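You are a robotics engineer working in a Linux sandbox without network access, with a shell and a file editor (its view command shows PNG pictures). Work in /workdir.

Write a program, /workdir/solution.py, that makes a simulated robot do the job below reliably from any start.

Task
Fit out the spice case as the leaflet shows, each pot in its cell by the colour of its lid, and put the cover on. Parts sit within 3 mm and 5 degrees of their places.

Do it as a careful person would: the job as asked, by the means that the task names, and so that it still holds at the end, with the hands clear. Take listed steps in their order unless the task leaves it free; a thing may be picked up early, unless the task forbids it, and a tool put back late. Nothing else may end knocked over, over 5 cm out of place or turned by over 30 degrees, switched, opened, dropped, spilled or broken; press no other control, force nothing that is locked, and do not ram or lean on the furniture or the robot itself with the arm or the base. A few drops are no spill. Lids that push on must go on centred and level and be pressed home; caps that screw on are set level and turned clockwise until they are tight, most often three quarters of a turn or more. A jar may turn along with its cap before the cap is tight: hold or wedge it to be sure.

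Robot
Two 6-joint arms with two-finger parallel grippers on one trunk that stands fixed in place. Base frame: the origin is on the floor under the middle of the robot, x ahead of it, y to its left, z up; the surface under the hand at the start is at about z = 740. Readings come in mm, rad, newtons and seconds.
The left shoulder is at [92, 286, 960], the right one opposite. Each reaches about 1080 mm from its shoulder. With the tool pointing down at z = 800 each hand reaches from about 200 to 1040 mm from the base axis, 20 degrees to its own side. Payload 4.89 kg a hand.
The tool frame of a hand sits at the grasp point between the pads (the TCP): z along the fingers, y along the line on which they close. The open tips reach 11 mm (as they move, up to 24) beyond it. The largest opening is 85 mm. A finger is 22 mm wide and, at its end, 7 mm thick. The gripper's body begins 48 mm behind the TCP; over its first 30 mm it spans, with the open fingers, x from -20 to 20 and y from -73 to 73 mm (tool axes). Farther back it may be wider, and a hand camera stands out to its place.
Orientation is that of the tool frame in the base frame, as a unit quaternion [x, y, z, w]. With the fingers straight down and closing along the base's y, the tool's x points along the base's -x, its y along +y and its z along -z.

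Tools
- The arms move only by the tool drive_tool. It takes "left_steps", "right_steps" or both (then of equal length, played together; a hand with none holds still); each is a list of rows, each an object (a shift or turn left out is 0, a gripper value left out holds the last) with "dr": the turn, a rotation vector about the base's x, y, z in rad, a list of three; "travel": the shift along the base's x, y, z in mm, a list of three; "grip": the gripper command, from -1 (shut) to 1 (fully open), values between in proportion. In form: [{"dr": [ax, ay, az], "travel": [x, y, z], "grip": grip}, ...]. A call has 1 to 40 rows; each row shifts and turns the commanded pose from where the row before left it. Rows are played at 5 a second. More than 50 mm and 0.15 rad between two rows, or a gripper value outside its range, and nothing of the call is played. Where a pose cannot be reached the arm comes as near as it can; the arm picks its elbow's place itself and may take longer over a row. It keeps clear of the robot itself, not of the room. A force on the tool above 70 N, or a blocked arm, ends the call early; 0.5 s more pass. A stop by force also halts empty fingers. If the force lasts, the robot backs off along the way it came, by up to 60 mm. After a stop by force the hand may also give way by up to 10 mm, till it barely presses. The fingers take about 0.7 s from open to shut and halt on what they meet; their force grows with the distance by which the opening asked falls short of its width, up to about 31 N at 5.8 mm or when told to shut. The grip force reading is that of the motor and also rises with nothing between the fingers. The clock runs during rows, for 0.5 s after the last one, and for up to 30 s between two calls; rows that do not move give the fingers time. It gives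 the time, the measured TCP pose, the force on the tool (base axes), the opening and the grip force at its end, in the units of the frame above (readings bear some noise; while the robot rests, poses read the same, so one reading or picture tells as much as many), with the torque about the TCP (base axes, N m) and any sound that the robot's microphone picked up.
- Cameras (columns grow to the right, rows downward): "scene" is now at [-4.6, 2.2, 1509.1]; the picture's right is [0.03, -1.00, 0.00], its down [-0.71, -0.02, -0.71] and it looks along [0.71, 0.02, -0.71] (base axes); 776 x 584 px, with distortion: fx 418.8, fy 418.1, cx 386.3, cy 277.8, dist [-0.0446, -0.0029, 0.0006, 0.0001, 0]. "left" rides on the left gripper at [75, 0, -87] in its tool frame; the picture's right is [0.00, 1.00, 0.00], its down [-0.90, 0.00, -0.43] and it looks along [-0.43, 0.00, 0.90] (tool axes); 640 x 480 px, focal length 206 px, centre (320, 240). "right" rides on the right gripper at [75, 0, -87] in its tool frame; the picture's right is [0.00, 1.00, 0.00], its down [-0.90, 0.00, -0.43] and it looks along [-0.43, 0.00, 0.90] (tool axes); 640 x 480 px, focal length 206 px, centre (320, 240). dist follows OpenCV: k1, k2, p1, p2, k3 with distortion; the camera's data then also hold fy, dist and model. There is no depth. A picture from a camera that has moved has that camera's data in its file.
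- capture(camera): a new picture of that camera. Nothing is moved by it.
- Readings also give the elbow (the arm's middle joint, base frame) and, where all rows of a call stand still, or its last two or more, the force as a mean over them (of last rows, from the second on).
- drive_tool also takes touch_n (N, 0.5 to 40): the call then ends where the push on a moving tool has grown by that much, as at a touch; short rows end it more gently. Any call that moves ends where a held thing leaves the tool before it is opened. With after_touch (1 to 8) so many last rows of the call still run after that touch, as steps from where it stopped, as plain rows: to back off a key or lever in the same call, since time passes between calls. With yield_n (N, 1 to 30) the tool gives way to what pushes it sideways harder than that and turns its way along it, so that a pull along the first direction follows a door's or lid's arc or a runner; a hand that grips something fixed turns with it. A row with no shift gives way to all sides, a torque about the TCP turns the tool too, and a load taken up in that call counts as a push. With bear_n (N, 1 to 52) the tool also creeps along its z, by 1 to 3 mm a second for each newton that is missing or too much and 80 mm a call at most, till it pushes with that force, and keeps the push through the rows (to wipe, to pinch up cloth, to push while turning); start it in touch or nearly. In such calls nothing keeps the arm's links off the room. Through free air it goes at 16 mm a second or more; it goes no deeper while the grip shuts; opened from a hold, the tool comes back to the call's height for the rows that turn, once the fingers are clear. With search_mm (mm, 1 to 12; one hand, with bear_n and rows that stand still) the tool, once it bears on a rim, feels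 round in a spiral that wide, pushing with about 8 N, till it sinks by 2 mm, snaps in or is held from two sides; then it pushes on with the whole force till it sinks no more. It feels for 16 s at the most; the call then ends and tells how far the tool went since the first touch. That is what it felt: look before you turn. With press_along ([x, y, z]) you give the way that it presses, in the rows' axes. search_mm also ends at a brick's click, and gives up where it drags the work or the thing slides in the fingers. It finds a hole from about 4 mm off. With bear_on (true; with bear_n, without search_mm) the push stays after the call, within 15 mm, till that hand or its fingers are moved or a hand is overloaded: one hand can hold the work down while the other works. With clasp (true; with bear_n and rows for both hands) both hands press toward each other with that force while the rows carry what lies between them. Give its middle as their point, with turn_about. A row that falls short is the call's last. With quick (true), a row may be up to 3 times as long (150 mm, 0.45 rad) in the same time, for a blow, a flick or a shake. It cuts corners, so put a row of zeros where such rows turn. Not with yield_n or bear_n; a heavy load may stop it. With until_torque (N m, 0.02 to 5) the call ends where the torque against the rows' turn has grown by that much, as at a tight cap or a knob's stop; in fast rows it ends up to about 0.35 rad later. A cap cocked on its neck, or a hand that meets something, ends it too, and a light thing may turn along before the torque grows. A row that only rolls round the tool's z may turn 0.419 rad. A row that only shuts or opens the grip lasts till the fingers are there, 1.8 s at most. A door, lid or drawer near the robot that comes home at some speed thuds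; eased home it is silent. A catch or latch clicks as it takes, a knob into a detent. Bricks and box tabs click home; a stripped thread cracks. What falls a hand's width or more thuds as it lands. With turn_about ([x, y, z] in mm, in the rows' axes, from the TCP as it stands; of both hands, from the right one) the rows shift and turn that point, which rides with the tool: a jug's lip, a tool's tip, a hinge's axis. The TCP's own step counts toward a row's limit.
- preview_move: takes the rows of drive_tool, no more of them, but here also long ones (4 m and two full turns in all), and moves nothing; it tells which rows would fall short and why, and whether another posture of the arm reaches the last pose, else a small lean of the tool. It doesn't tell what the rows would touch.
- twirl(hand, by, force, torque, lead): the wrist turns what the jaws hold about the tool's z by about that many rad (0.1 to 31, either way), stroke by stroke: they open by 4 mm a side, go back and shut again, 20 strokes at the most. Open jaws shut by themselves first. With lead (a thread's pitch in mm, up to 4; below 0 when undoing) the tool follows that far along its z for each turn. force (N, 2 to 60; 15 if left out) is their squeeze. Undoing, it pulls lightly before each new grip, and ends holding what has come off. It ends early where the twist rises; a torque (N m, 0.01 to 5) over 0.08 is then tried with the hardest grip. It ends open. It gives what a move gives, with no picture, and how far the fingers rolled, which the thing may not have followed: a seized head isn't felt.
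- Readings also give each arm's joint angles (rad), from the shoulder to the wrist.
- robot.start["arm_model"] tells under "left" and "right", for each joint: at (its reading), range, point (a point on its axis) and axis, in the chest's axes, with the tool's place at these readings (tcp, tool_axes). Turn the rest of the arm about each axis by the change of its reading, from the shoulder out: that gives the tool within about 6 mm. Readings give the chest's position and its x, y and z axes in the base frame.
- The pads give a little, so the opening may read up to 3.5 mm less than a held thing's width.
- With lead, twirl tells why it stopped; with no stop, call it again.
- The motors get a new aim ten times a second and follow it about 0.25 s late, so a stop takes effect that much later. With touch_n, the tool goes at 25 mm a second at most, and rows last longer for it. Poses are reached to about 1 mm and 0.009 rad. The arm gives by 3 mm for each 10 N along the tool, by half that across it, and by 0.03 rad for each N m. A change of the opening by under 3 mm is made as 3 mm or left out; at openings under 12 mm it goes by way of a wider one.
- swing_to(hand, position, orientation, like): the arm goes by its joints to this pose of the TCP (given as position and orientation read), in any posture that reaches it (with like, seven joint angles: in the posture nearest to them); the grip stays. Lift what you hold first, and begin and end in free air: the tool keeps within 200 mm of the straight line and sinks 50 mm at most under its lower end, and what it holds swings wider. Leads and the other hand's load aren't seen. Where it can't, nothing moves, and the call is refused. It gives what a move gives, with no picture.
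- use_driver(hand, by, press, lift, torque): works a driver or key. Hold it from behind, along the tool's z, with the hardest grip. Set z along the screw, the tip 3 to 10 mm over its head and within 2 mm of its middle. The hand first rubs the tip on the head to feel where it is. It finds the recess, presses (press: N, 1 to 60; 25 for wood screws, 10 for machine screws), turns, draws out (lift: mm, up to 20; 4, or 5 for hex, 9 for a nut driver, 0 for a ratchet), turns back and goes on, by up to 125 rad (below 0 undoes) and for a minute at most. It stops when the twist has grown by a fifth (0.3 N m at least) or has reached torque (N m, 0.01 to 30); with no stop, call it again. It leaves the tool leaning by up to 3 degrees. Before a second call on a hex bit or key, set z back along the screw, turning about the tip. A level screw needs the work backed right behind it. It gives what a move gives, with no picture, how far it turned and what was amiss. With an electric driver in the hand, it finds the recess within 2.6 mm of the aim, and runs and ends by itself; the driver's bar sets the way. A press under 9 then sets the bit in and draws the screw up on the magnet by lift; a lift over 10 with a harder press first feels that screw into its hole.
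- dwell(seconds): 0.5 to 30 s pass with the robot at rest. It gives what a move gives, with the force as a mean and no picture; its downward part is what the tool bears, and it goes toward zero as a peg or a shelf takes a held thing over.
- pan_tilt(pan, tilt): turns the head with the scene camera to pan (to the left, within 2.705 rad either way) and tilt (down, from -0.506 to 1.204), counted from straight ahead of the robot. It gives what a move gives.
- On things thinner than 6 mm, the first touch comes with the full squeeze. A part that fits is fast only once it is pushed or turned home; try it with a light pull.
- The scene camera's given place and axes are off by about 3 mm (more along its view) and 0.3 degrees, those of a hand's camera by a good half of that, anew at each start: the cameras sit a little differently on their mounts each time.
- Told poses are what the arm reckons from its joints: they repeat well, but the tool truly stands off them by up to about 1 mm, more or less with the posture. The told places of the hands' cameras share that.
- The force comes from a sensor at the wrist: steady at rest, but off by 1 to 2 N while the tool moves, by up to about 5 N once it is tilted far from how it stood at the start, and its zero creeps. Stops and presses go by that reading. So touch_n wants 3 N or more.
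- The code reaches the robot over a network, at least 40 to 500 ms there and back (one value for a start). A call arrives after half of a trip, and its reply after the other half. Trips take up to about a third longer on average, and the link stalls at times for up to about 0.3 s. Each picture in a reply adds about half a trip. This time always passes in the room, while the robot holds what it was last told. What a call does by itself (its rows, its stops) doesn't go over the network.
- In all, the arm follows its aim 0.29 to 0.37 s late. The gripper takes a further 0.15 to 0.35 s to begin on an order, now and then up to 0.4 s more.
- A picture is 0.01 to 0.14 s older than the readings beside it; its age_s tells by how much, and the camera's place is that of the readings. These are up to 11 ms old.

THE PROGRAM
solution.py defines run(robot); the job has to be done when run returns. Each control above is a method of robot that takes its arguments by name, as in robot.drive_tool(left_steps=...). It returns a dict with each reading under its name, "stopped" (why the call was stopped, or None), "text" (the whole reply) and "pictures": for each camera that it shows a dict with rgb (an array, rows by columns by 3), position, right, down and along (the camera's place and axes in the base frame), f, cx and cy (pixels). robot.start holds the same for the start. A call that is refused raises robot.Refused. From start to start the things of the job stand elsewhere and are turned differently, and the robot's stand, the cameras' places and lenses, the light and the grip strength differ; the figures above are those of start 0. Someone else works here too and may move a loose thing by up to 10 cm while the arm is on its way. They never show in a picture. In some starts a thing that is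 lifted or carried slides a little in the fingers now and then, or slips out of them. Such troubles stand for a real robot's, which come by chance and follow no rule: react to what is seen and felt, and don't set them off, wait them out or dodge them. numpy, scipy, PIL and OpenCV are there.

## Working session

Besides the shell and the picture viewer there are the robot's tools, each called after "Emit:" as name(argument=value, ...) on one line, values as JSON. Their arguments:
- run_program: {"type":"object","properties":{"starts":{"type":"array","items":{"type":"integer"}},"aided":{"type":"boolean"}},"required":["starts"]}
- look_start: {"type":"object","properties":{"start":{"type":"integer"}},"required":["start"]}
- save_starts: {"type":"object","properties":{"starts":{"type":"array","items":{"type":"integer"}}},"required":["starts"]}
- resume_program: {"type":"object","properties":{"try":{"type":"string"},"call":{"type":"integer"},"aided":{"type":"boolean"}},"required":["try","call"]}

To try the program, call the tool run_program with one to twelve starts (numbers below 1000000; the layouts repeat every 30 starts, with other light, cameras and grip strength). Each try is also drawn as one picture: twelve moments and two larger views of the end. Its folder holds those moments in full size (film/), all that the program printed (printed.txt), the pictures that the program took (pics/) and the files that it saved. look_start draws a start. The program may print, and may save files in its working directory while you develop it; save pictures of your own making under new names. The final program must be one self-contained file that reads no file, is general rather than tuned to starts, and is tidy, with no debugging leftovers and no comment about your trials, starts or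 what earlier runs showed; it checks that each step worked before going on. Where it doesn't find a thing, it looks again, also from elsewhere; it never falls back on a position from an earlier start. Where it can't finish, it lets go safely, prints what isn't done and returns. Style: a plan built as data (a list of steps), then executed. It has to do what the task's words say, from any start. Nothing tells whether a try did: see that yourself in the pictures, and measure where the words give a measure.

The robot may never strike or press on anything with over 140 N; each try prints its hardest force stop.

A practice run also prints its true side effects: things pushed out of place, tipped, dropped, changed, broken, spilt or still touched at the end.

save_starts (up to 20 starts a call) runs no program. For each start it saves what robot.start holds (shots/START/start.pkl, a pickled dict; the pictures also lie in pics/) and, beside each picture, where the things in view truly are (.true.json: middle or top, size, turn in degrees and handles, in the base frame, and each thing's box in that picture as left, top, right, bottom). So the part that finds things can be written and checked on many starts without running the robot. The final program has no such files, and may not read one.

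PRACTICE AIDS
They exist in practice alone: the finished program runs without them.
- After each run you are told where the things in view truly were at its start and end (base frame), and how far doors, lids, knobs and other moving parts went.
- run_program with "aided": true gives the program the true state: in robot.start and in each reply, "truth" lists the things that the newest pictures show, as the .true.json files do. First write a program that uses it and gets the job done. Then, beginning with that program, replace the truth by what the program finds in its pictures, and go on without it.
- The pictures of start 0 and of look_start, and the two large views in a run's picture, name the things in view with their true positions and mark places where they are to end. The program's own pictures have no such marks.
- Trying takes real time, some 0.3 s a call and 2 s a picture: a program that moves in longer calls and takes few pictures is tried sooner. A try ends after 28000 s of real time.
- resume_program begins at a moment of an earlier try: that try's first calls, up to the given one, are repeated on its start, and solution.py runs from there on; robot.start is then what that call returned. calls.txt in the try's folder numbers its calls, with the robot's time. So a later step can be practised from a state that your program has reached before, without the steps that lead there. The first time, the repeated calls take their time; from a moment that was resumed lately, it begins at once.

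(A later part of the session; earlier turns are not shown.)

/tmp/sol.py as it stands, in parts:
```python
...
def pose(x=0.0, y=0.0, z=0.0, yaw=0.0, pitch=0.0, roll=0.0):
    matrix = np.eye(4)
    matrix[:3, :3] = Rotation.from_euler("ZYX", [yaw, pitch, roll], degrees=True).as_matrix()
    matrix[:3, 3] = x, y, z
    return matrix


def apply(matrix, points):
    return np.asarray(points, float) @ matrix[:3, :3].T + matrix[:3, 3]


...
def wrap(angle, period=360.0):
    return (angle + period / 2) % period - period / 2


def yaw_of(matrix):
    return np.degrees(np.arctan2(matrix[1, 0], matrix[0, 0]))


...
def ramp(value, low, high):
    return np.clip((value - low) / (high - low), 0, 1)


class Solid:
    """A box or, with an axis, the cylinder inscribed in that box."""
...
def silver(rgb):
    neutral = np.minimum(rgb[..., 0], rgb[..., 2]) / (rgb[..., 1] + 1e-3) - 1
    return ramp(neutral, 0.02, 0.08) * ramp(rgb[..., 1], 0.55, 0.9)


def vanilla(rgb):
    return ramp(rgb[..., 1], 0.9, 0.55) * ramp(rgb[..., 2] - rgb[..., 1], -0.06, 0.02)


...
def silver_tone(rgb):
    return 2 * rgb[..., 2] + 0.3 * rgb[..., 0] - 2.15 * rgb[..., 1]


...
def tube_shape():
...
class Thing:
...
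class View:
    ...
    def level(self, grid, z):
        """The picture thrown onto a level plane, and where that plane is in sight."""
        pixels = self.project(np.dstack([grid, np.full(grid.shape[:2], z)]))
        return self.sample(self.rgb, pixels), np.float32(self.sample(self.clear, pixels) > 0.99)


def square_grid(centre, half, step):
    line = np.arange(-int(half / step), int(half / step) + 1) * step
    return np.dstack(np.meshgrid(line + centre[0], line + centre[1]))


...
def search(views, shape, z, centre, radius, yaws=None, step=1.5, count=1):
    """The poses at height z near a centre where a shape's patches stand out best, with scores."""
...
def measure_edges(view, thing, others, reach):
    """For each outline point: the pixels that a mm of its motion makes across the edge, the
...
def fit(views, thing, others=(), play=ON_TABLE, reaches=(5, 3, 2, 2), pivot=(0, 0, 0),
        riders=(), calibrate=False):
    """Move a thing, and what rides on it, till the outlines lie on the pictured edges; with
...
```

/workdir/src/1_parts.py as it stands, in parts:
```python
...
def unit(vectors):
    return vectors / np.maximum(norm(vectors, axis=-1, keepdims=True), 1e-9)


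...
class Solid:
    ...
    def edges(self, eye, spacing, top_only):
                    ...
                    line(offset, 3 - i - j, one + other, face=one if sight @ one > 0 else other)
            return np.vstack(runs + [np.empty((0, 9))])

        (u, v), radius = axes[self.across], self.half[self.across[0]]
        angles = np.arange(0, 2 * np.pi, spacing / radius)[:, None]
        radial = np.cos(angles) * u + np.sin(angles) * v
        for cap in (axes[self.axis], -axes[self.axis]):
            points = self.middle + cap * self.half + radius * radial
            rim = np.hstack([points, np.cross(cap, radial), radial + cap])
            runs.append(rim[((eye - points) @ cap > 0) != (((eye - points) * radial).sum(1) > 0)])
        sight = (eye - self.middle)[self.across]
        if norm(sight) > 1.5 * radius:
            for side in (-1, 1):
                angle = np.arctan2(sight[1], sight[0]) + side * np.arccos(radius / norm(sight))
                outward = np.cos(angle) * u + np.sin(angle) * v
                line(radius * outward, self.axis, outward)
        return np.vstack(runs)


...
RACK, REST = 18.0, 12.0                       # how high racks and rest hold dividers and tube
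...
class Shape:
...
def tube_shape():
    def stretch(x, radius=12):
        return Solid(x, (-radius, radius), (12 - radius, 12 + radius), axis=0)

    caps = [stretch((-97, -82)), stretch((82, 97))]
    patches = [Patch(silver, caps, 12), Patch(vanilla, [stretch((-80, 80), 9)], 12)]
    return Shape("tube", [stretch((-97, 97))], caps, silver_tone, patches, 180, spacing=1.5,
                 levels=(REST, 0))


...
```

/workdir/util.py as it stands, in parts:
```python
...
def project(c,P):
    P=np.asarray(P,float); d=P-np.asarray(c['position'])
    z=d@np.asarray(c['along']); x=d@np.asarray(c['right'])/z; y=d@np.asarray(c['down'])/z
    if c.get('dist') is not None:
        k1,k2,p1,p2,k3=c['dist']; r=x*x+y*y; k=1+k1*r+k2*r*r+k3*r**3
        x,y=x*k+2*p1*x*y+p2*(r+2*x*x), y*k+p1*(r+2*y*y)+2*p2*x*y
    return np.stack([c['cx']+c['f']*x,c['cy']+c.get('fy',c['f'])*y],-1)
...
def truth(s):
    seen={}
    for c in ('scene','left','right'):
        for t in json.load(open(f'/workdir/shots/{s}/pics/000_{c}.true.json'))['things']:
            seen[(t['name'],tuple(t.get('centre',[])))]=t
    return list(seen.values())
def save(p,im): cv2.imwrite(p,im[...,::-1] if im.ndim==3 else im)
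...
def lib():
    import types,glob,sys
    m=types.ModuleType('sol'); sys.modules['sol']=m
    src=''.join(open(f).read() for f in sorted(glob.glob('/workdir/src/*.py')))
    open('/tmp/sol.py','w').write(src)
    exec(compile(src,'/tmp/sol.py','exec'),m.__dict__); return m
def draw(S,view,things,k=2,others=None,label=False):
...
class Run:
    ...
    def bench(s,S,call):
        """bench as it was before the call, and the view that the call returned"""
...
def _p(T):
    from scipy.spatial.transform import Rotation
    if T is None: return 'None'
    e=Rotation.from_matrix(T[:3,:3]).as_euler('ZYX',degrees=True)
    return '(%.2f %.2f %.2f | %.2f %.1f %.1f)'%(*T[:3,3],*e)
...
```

View /tmp/m.png

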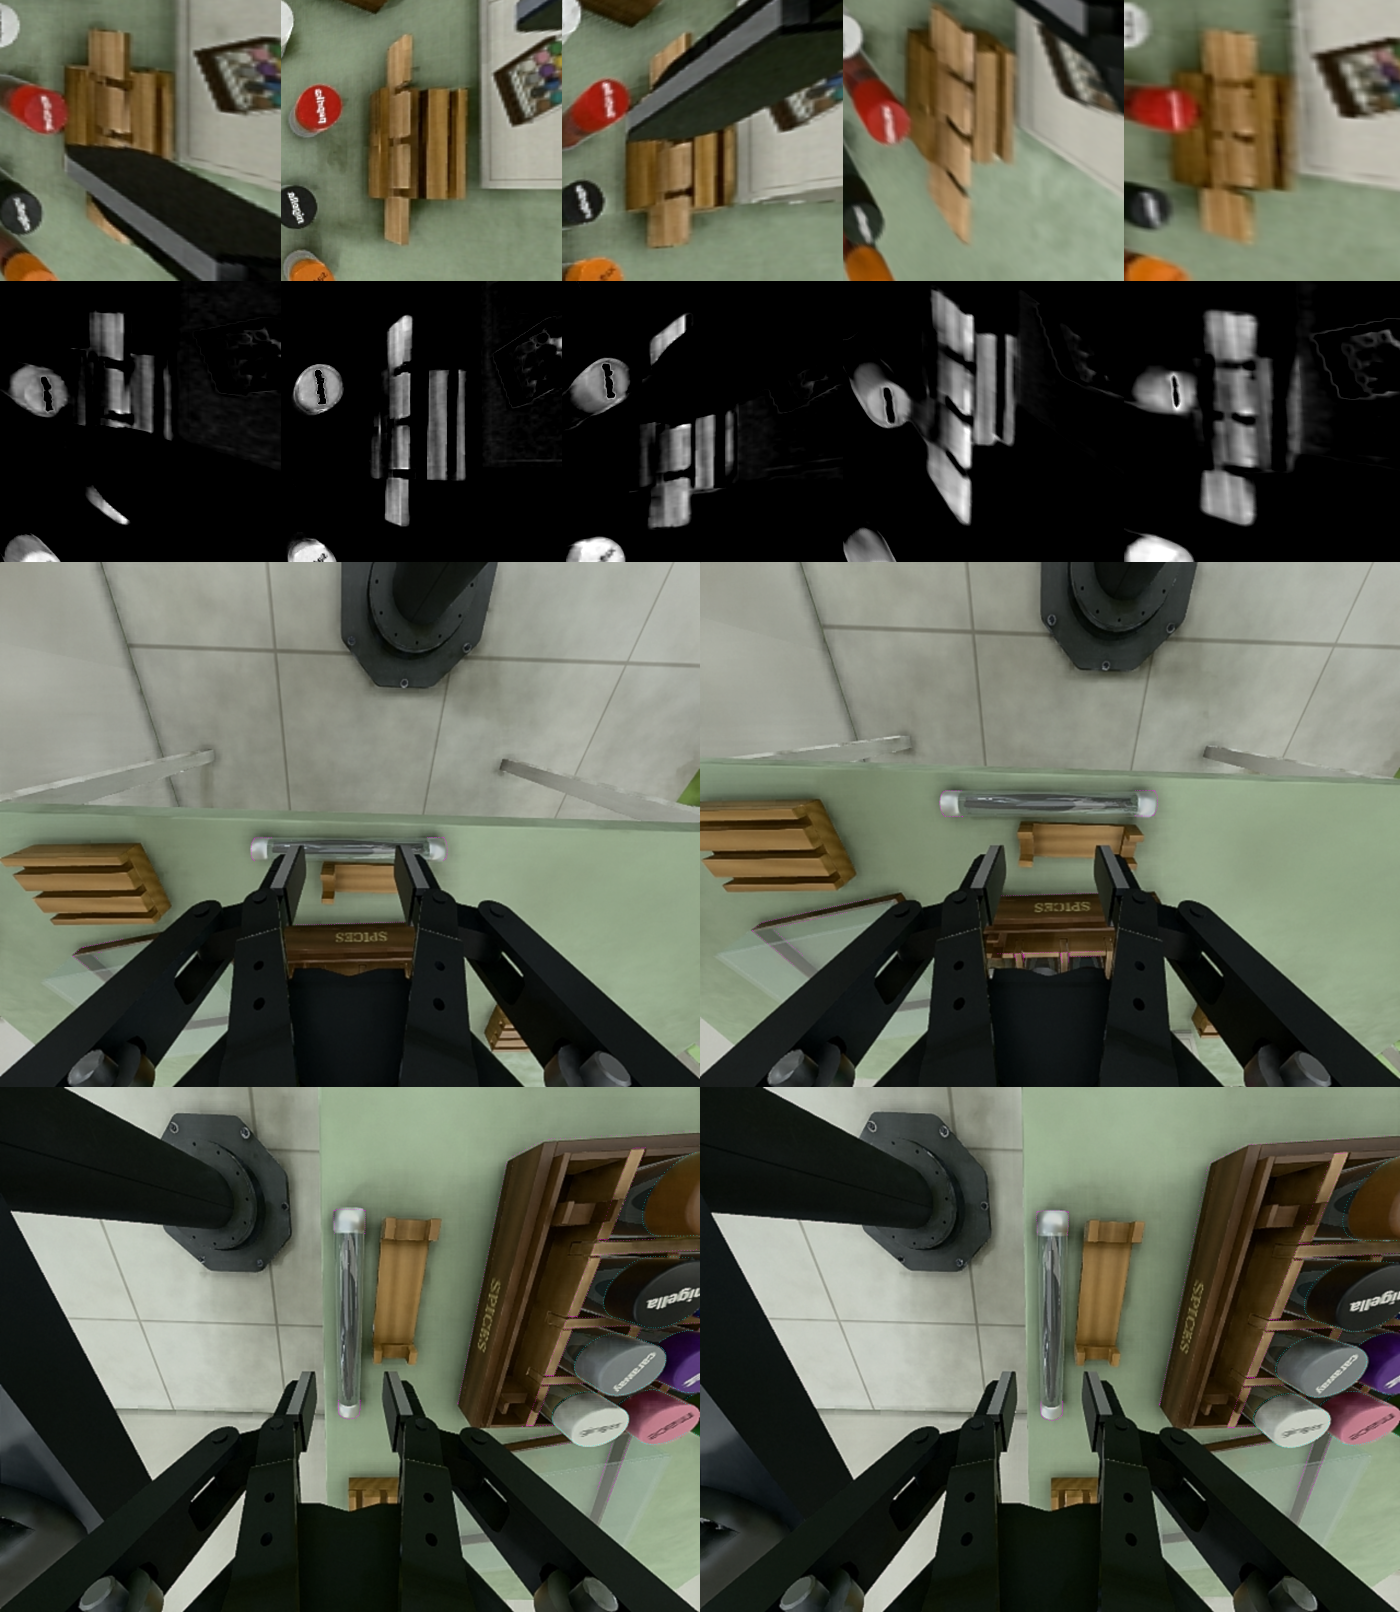

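```bash
cd /workdir && cat > t11.py <<'E'
import util,sys,numpy as np,cv2
from util import _p
S=util.lib(); inv=np.linalg.inv
R=util.Run('11:1')
for c in range(501,506):
    n,kw,r,st=R.L[c]; print(c,n,r.get('right_position'),r.get('left_position'),r.get('stopped'),r['right_grip_width'],r['left_grip_width'])
ims=[]
for s in range(20):
    T=util.truth(s)
    tu=[t for t in T if 'tube' in t['name'] or 'rest' in t['name']]
    if len(tu)>=2:
        a,b=tu[:2]
        if 'rest' in a['name']: a,b=b,a
        M=S.pose(*b['centre'],b['yaw']); print(s,a['name'],b['name'],b['size'],S.apply(inv(M),a['centre']),round(S.wrap(a['yaw']-b['yaw'],180),1),a['tilt'],a['centre'])
    else: print(s,[(t['name'],t['centre'],t['yaw'],t['tilt']) for t in tu])
E
python3 t11.py
```

```text
Traceback (most recent call last):
  File "/workdir/t11.py", line 6, in <module>
    n,kw,r,st=R.L[c]; print(c,n,r.get('right_position'),r.get('left_position'),r.get('stopped'),r['right_grip_width'],r['left_grip_width'])
                                                                                                ~^^^^^^^^^^^^^^^^^^^^
KeyError: 'right_grip_width'
```

```bash
cd /workdir && sed -i "s/,r\['right_grip_width'\],r\['left_grip_width'\]//" t11.py && python3 t11.py
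```

```text
501 capture None None None
502 drive_tool [330.6, -501.9, 999.7] [444.2, -178.6, 840.6] None
503 drive_tool [330.6, -501.9, 999.7] [444.3, -179.1, 767.8] stopped in row 15 (left hand): the force on the tool changed by as much as was asked; the commanded pose now lies on the row's line, as far along as the tool got
504 drive_tool [330.6, -501.9, 999.6] [444.4, -178.8, 864.9] None
505 drive_tool [330.6, -501.9, 999.7] [534.9, -18.8, 1029.6] None
0 []
1 []
2 []
3 []
4 []
5 []
6 []
7 []
8 []
9 []
10 []
11 []
12 []
13 []
14 []
15 []
16 []
17 []
18 []
19 []
```

```bash
cd /workdir && python3 -c "
import util
print(sorted({t['name'] for s in range(20) for t in util.truth(s)}))
"; sed -i "s/'tube' in t\['name'\]/'vanilla' in t['name']/" t11.py; python3 t11.py | tail -20
```

```text
['cardamom pot', 'clove pot', 'fennel pot', 'juniper pot', 'long divider', 'mace pot', 'paprika pot', 'saffron pot', 'short divider', 'spice case', 'sumac pot', 'turmeric pot']
0 []
1 []
2 []
3 []
4 []
5 []
6 []
7 []
8 []
9 []
10 []
11 []
12 []
13 []
14 []
15 []
16 []
17 []
18 []
19 []
```

```bash
cd /workdir && python3 sum.py 11 -f | cut -c1-200 | grep -i "divider" | head -14; grep felt runs/011_*/printed.txt | cut -c1-220; cat > t12.py <<'E'
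import util,sys,numpy as np,cv2
from util import _p
S=util.lib(); inv=np.linalg.inv
R=util.Run('11:1'); ims=[]
for c in (440,442,445):
    b,arm,v=R.bench(S,c); t=b.parts[-2]; sh=t.shape
    sc,p=S.search([v],sh,740,t.pose[:2,3],24,S.yaw_of(t.pose)+np.arange(-6,7,1.5),1)[0]
    x=S.Thing('x',sh,p); su=S.fit([v],x,[],reaches=(3,2,2)); print(c,round(sc,2),_p(p),round(su,2),_p(x.pose))
    g=S.square_grid(p[:2,3],120,0.5); rgb,seen=v.level(g,752)
    ims.append(np.hstack([np.clip(rgb*[140,155,130],0,255)[:,170:310]]+[np.dstack([f*255*seen]*3)[:,170:310] for f in (S.silver(rgb),S.vanilla(rgb),S.ramp(S.silver_tone(rgb),0,1))]))
util.save('/tmp/m.png',np.hstack(ims).astype('uint8'))
E
python3 t12.py
```

```text
c35 long divider  L gap-0.0 seat[0.3 0.2 0.0|0.2 -0.0 s0.96]
c59 long divider  L gap0.1 seat[-0.2 -0.2 -0.1|0.1 0.0 s0.97]
c84 long divider  L gap0.1 seat[-0.3 0.2 -0.3|0.5 0.0 s0.97]
c109 short divider  R c122 held[-1.6 -0.2 -3.0|-0.4 2.1] f+2 gap-3.1
  c136 TRUTH short divider [ 690. -101.  766.] 4.0 tilt 0  
c136 short divider  R c148 held[-2.1 -0.2 0.0|-0.4 3.8] c151 held[2.0 0.1 0.1|0.1 -3.5] gap0.8 seat[-0.1 0.1 0.0|0.5 -0.0 s1.00]
c160 short divider  R c175 held[-1.4 -0.2 -5.2|-0.1 1.9] gap16.3
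  c181 TRUTH short divider [ 699. -206.  787.] 4.0 tilt 5  
  c35 long divider None [0.28, 0.25, 0.23, 0.23, 0.17, 0.17, 0.15, 0.06]  
c35 long divider  L(tilt -15,8) relay c47 held[-0.1 0.0 -2.5|-0.4 0.2] gap0.1 R
  c61 TRUTH long divider [831. -69. 849.] 21.0 tilt 0  
  c64 TRUTH long divider [831. -68. 813.] 21.0 tilt 2  
  c72 TRUTH long divider [829. -68. 784.] 22.0 tilt 10  
c88 long divider 
runs/011_start1/printed.txt:[c55 p21 t122]   felt 0 True (0.48 0.12 22.48 | -0.05 0.1 0.0) 0.2/-0.00 0.4/0.01 0.2/0.10
runs/011_start1/printed.txt:[c80 p27 t166]   felt 0 True (-0.39 0.01 22.23 | -0.02 0.2 -0.1) 0.4/-0.00 1.4/-0.06 0.3/-0.06
runs/011_start1/printed.txt:[c105 p33 t210]   felt 0 True (-0.61 -0.13 21.85 | 0.05 0.1 -0.0) -0.4/-0.16 -0.3/-0.15 0.1/-0.07
runs/011_start1/printed.txt:[c132 p39 t260]   felt 2 True (-2.02 -0.12 18.47 | -0.06 0.1 -0.2) 0.8/-0.07 2.4/-0.08 3.1/-0.15 1.3/-0.06
runs/011_start1/printed.txt:[c156 p45 t304]   felt 0 True (-0.08 0.04 22.15 | -0.01 -0.0 -0.0) 0.4/-0.09 0.7/0.01
runs/011_start1/printed.txt:[c179 p51 t344]   felt 0 True (0.41 0.12 22.41 | -0.10 -0.2 -0.1) 0.6/-0.09 0.1/-0.14
runs/011_start1/printed.txt:[c192 p54 t364]   felt 0 True (0.57 -0.13 21.92 | -0.05 0.1 -0.1) 0.1/-0.13 0.5/-0.02
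runs/011_start1/printed.txt:[c207 p57 t387]   felt 2 True (-1.85 0.60 18.86 | -0.14 0.0 0.0) 0.9/0.04 3.4/-0.19 4.0/-0.16 0.7/0.08
runs/011_start1/printed.txt:[c222 p60 t412]   felt 2 True (-2.03 0.35 18.52 | 0.04 0.0 -0.2) -0.3/-0.01 3.0/-0.22 3.3/-0.34 -0.9/-0.02
runs/011_start5/printed.txt:[c70 p23 t154]   felt 0 True (-0.40 -0.65 21.76 | 0.35 0.4 0.1) 0.7/0.03 1.2/0.12 1.7/0.09
runs/011_start5/printed.txt:[c84 p26 t173]   felt 0 True (0.52 -0.11 22.05 | 0.01 -0.1 -0.0) 0.9/-0.02 1.3/0.01 0.8/0.04
runs/011_start5/printed.txt:[c144 p48 t302]   felt 0 True (-0.12 0.72 22.45 | 0.06 -0.3 -0.0) 0.6/0.00 -0.4/-0.02 0.6/-0.01
runs/011_start5/printed.txt:[c165 p51 t338]   felt 7 False (-1.71 4.65 19.03 | 0.24 0.1 -0.1) 0.0/-0.04 1.4/0.14 1.4/0.09 2.2/0.10 3.4/-0.01 5.3/0.12 6.7/0.15 8.6/0.14 11.3/0.10 13.2/0.14
runs/011_start5/printed.txt:[c178 p54 t357]   felt 0 True (0.41 0.06 22.93 | 0.02 -0.2 -0.1) -0.4/0.01 -0.3/-0.05 1.5/0.05
runs/011_start5/printed.txt:[c192 p57 t377]   felt 0 True (-0.16 0.69 22.65 | 0.08 0.1 0.0) 0.2/0.09 -0.1/0.09 1.7/0.01
runs/011_start5/printed.txt:[c208 p60 t401]   felt 2 True (1.43 -0.67 19.46 | -0.13 0.3 -0.3) 0.8/0.05 0.2/-0.03 2.4/0.13 1.8/0.14 0.7/-0.02
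440 0.36 (442.48 -187.10 740.00 | 93.33 0.0 0.0) 0.51 (445.27 -184.93 740.00 | 91.60 -0.0 0.0)
442 0.39 (444.48 -184.10 740.00 | 91.83 0.0 0.0) 0.79 (445.85 -182.72 739.04 | 91.27 -0.0 0.0)
445 0.42 (447.05 -186.76 740.00 | -88.68 0.0 0.0) 0.36 (445.75 -188.28 739.97 | -88.77 0.0 0.0)
```

View /tmp/m.png

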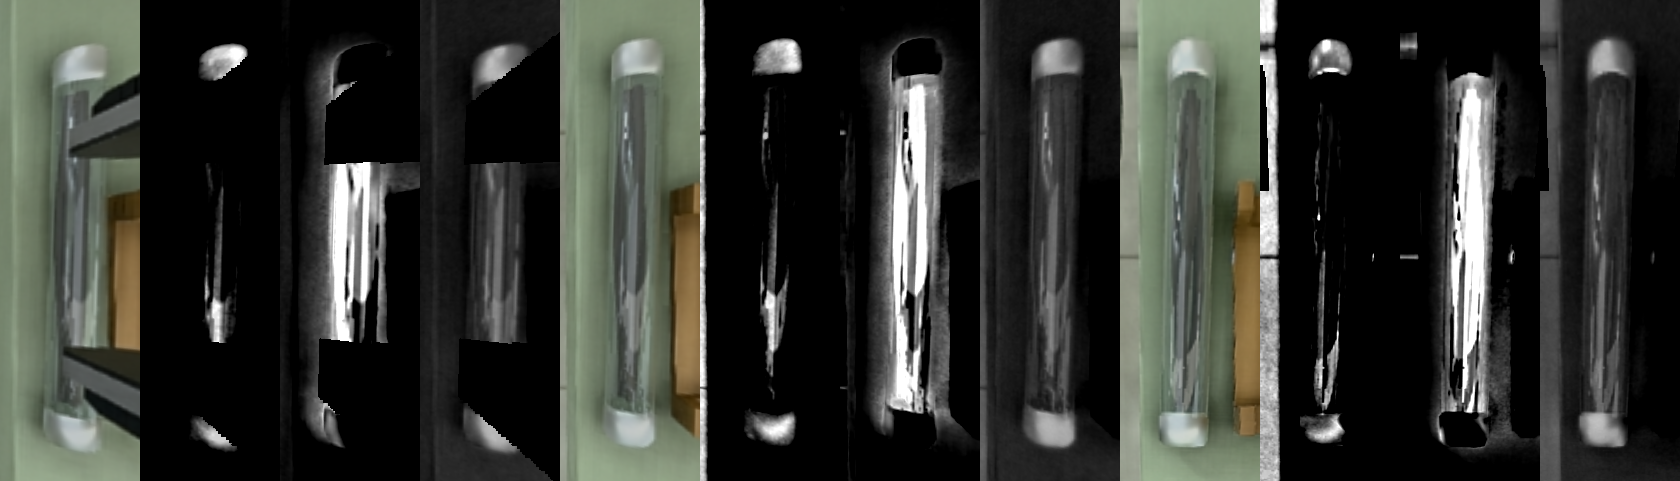

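```bash
cd /workdir && python3 - <<'E'
import re
p='src/1_parts.py'; s=open(p).read()
s=s.replace("""            rim = np.hstack([points, np.cross(cap, radial), radial + cap])
            runs.append(rim[((eye - points) @ cap > 0) != (((eye - points) * radial).sum(1) > 0)])
""","""            facing = (unit(eye - points) * radial).sum(1)
            rim = np.hstack([points, np.cross(cap, radial), cap + radial * (not top_only)])
            runs.append(rim[radial[:, 2] > 0.6 if top_only else ((eye - points) @ cap > 0) != (facing > 0)])
""")
s=s.replace("""    return Shape("tube", [stretch((-97, 97))], caps, silver_tone, patches, 180, spacing=1.5,
                 levels=(REST, 0))""","""    return Shape("tube", [stretch((-97, 97))], caps, lambda rgb: silver_tone(rgb) / 2 + rgb[..., 2] / 2,
                 patches, 180, top_only=True, spacing=1, levels=(REST, 0))""")
open(p,'w').write(s)
E
cat > t12.py <<'E'
import util,sys,numpy as np,cv2
from util import _p
S=util.lib(); inv=np.linalg.inv
R=util.Run('11:1'); ims=[]
for c in (440,442,445):
    b,arm,v=R.bench(S,c); t=b.parts[-2]; sh=t.shape
    sc,p=S.search([v],sh,740,t.pose[:2,3],24,S.yaw_of(t.pose)+np.arange(-6,7,1.5),1)[0]
    x=S.Thing('x',sh,p); su=S.fit([v],x,[],reaches=(3,2,2)); print(c,round(sc,2),_p(p),round(su,2),_p(x.pose))
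    P,G,o,w=S.measure_edges(v,x,[],3); L=S.apply(inv(x.pose),P)
    print([(k,round(float(np.median(o[abs(L[:,0]-k)<1.1])),2)) for k in (-97,-82,82,97) if (abs(L[:,0]-k)<1.1).any()])
    im=util.draw(S,v,[x],k=6)
    for e in (-90,90):
        u=(v.project(S.apply(x.pose,(e,0,12)))*6).astype(int); ims.append(im[u[1]-130:u[1]+130,u[0]-130:u[0]+130])
util.save('/tmp/m.png',np.hstack(ims).astype('uint8'))
E
python3 t12.py
```

```text
440 0.36 (442.48 -187.10 740.00 | 93.33 0.0 0.0) 0.27 (443.27 -185.40 740.00 | 92.85 -0.0 0.0)
[(-97, -3.08), (-82, -2.05), (82, -3.01), (97, 0.14)]
442 0.39 (444.48 -184.10 740.00 | 91.83 0.0 0.0) 0.73 (446.02 -182.71 738.37 | 91.28 -0.0 0.0)
[(-97, -0.48), (-82, 1.34), (82, 1.09), (97, -0.39)]
445 0.42 (447.05 -186.76 740.00 | -88.68 0.0 0.0) 0.33 (445.74 -187.44 739.98 | -88.81 0.0 -0.0)
[(-97, -1.28), (-82, -1.46), (82, -2.75), (97, -3.25)]
```

View /tmp/m.png

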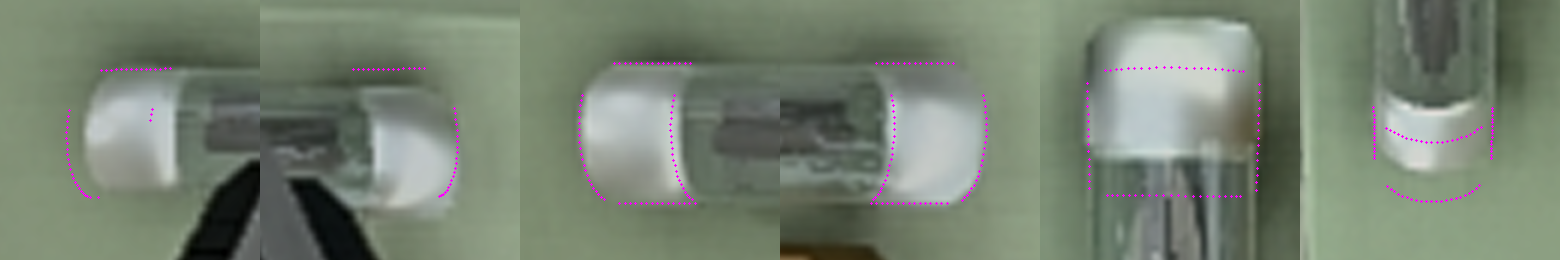

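```bash
cd /workdir && cat > t12.py <<'E'
import util,sys,numpy as np,cv2,itertools
from util import _p
S=util.lib(); inv=np.linalg.inv
R=util.Run('11:1'); V=[]
for c in (440,442,445):
    b,arm,v=R.bench(S,c); V.append(v)
res=[]
for L,I,r in itertools.product((95,95.5,96,96.5,97),(79.5,80,80.5,81,81.5),(11,11.5,12,12.5)):
    sh=S.tube_shape(); st=lambda x:S.Solid(x,(-r,r),(0,2*r),axis=0)
    sh.outline=[st((-L,-I)),st((I,L))]; sh.solids=[st((-L,L))]
    x=S.Thing('x',sh,S.pose(445.8,-182.7,740,91.3)); su=S.fit(V,x,[],play=(30,30,.1,1e-4,1e-4,.2),reaches=(3,2,2))
    M=[S.measure_edges(v,x,[],2) for v in V]; o=np.concatenate([m[2] for m in M]); w=np.concatenate([m[3] for m in M])
    res.append((round(float((w*np.minimum(abs(o),1.5)).sum()/w.sum()),3),L,I,r,round(su,2),_p(x.pose)))
for r in sorted(res)[:5]: print(r)
E
python3 t12.py
```

```text
(0.461, 95.5, 79.5, 12, np.float32(0.82), '(445.46 -182.44 739.97 | 91.27 0.0 -0.0)')
(0.466, 96, 79.5, 12, np.float32(0.79), '(445.47 -182.57 739.95 | 91.26 -0.0 0.0)')
(0.493, 96, 80, 12, np.float32(0.77), '(445.48 -182.54 739.93 | 91.26 0.0 -0.0)')
(0.513, 95, 79.5, 12, np.float32(0.74), '(445.47 -182.19 739.98 | 91.28 0.0 -0.0)')
(0.514, 95.5, 80, 12, np.float32(0.8), '(445.47 -182.39 739.96 | 91.26 0.0 -0.0)')
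```

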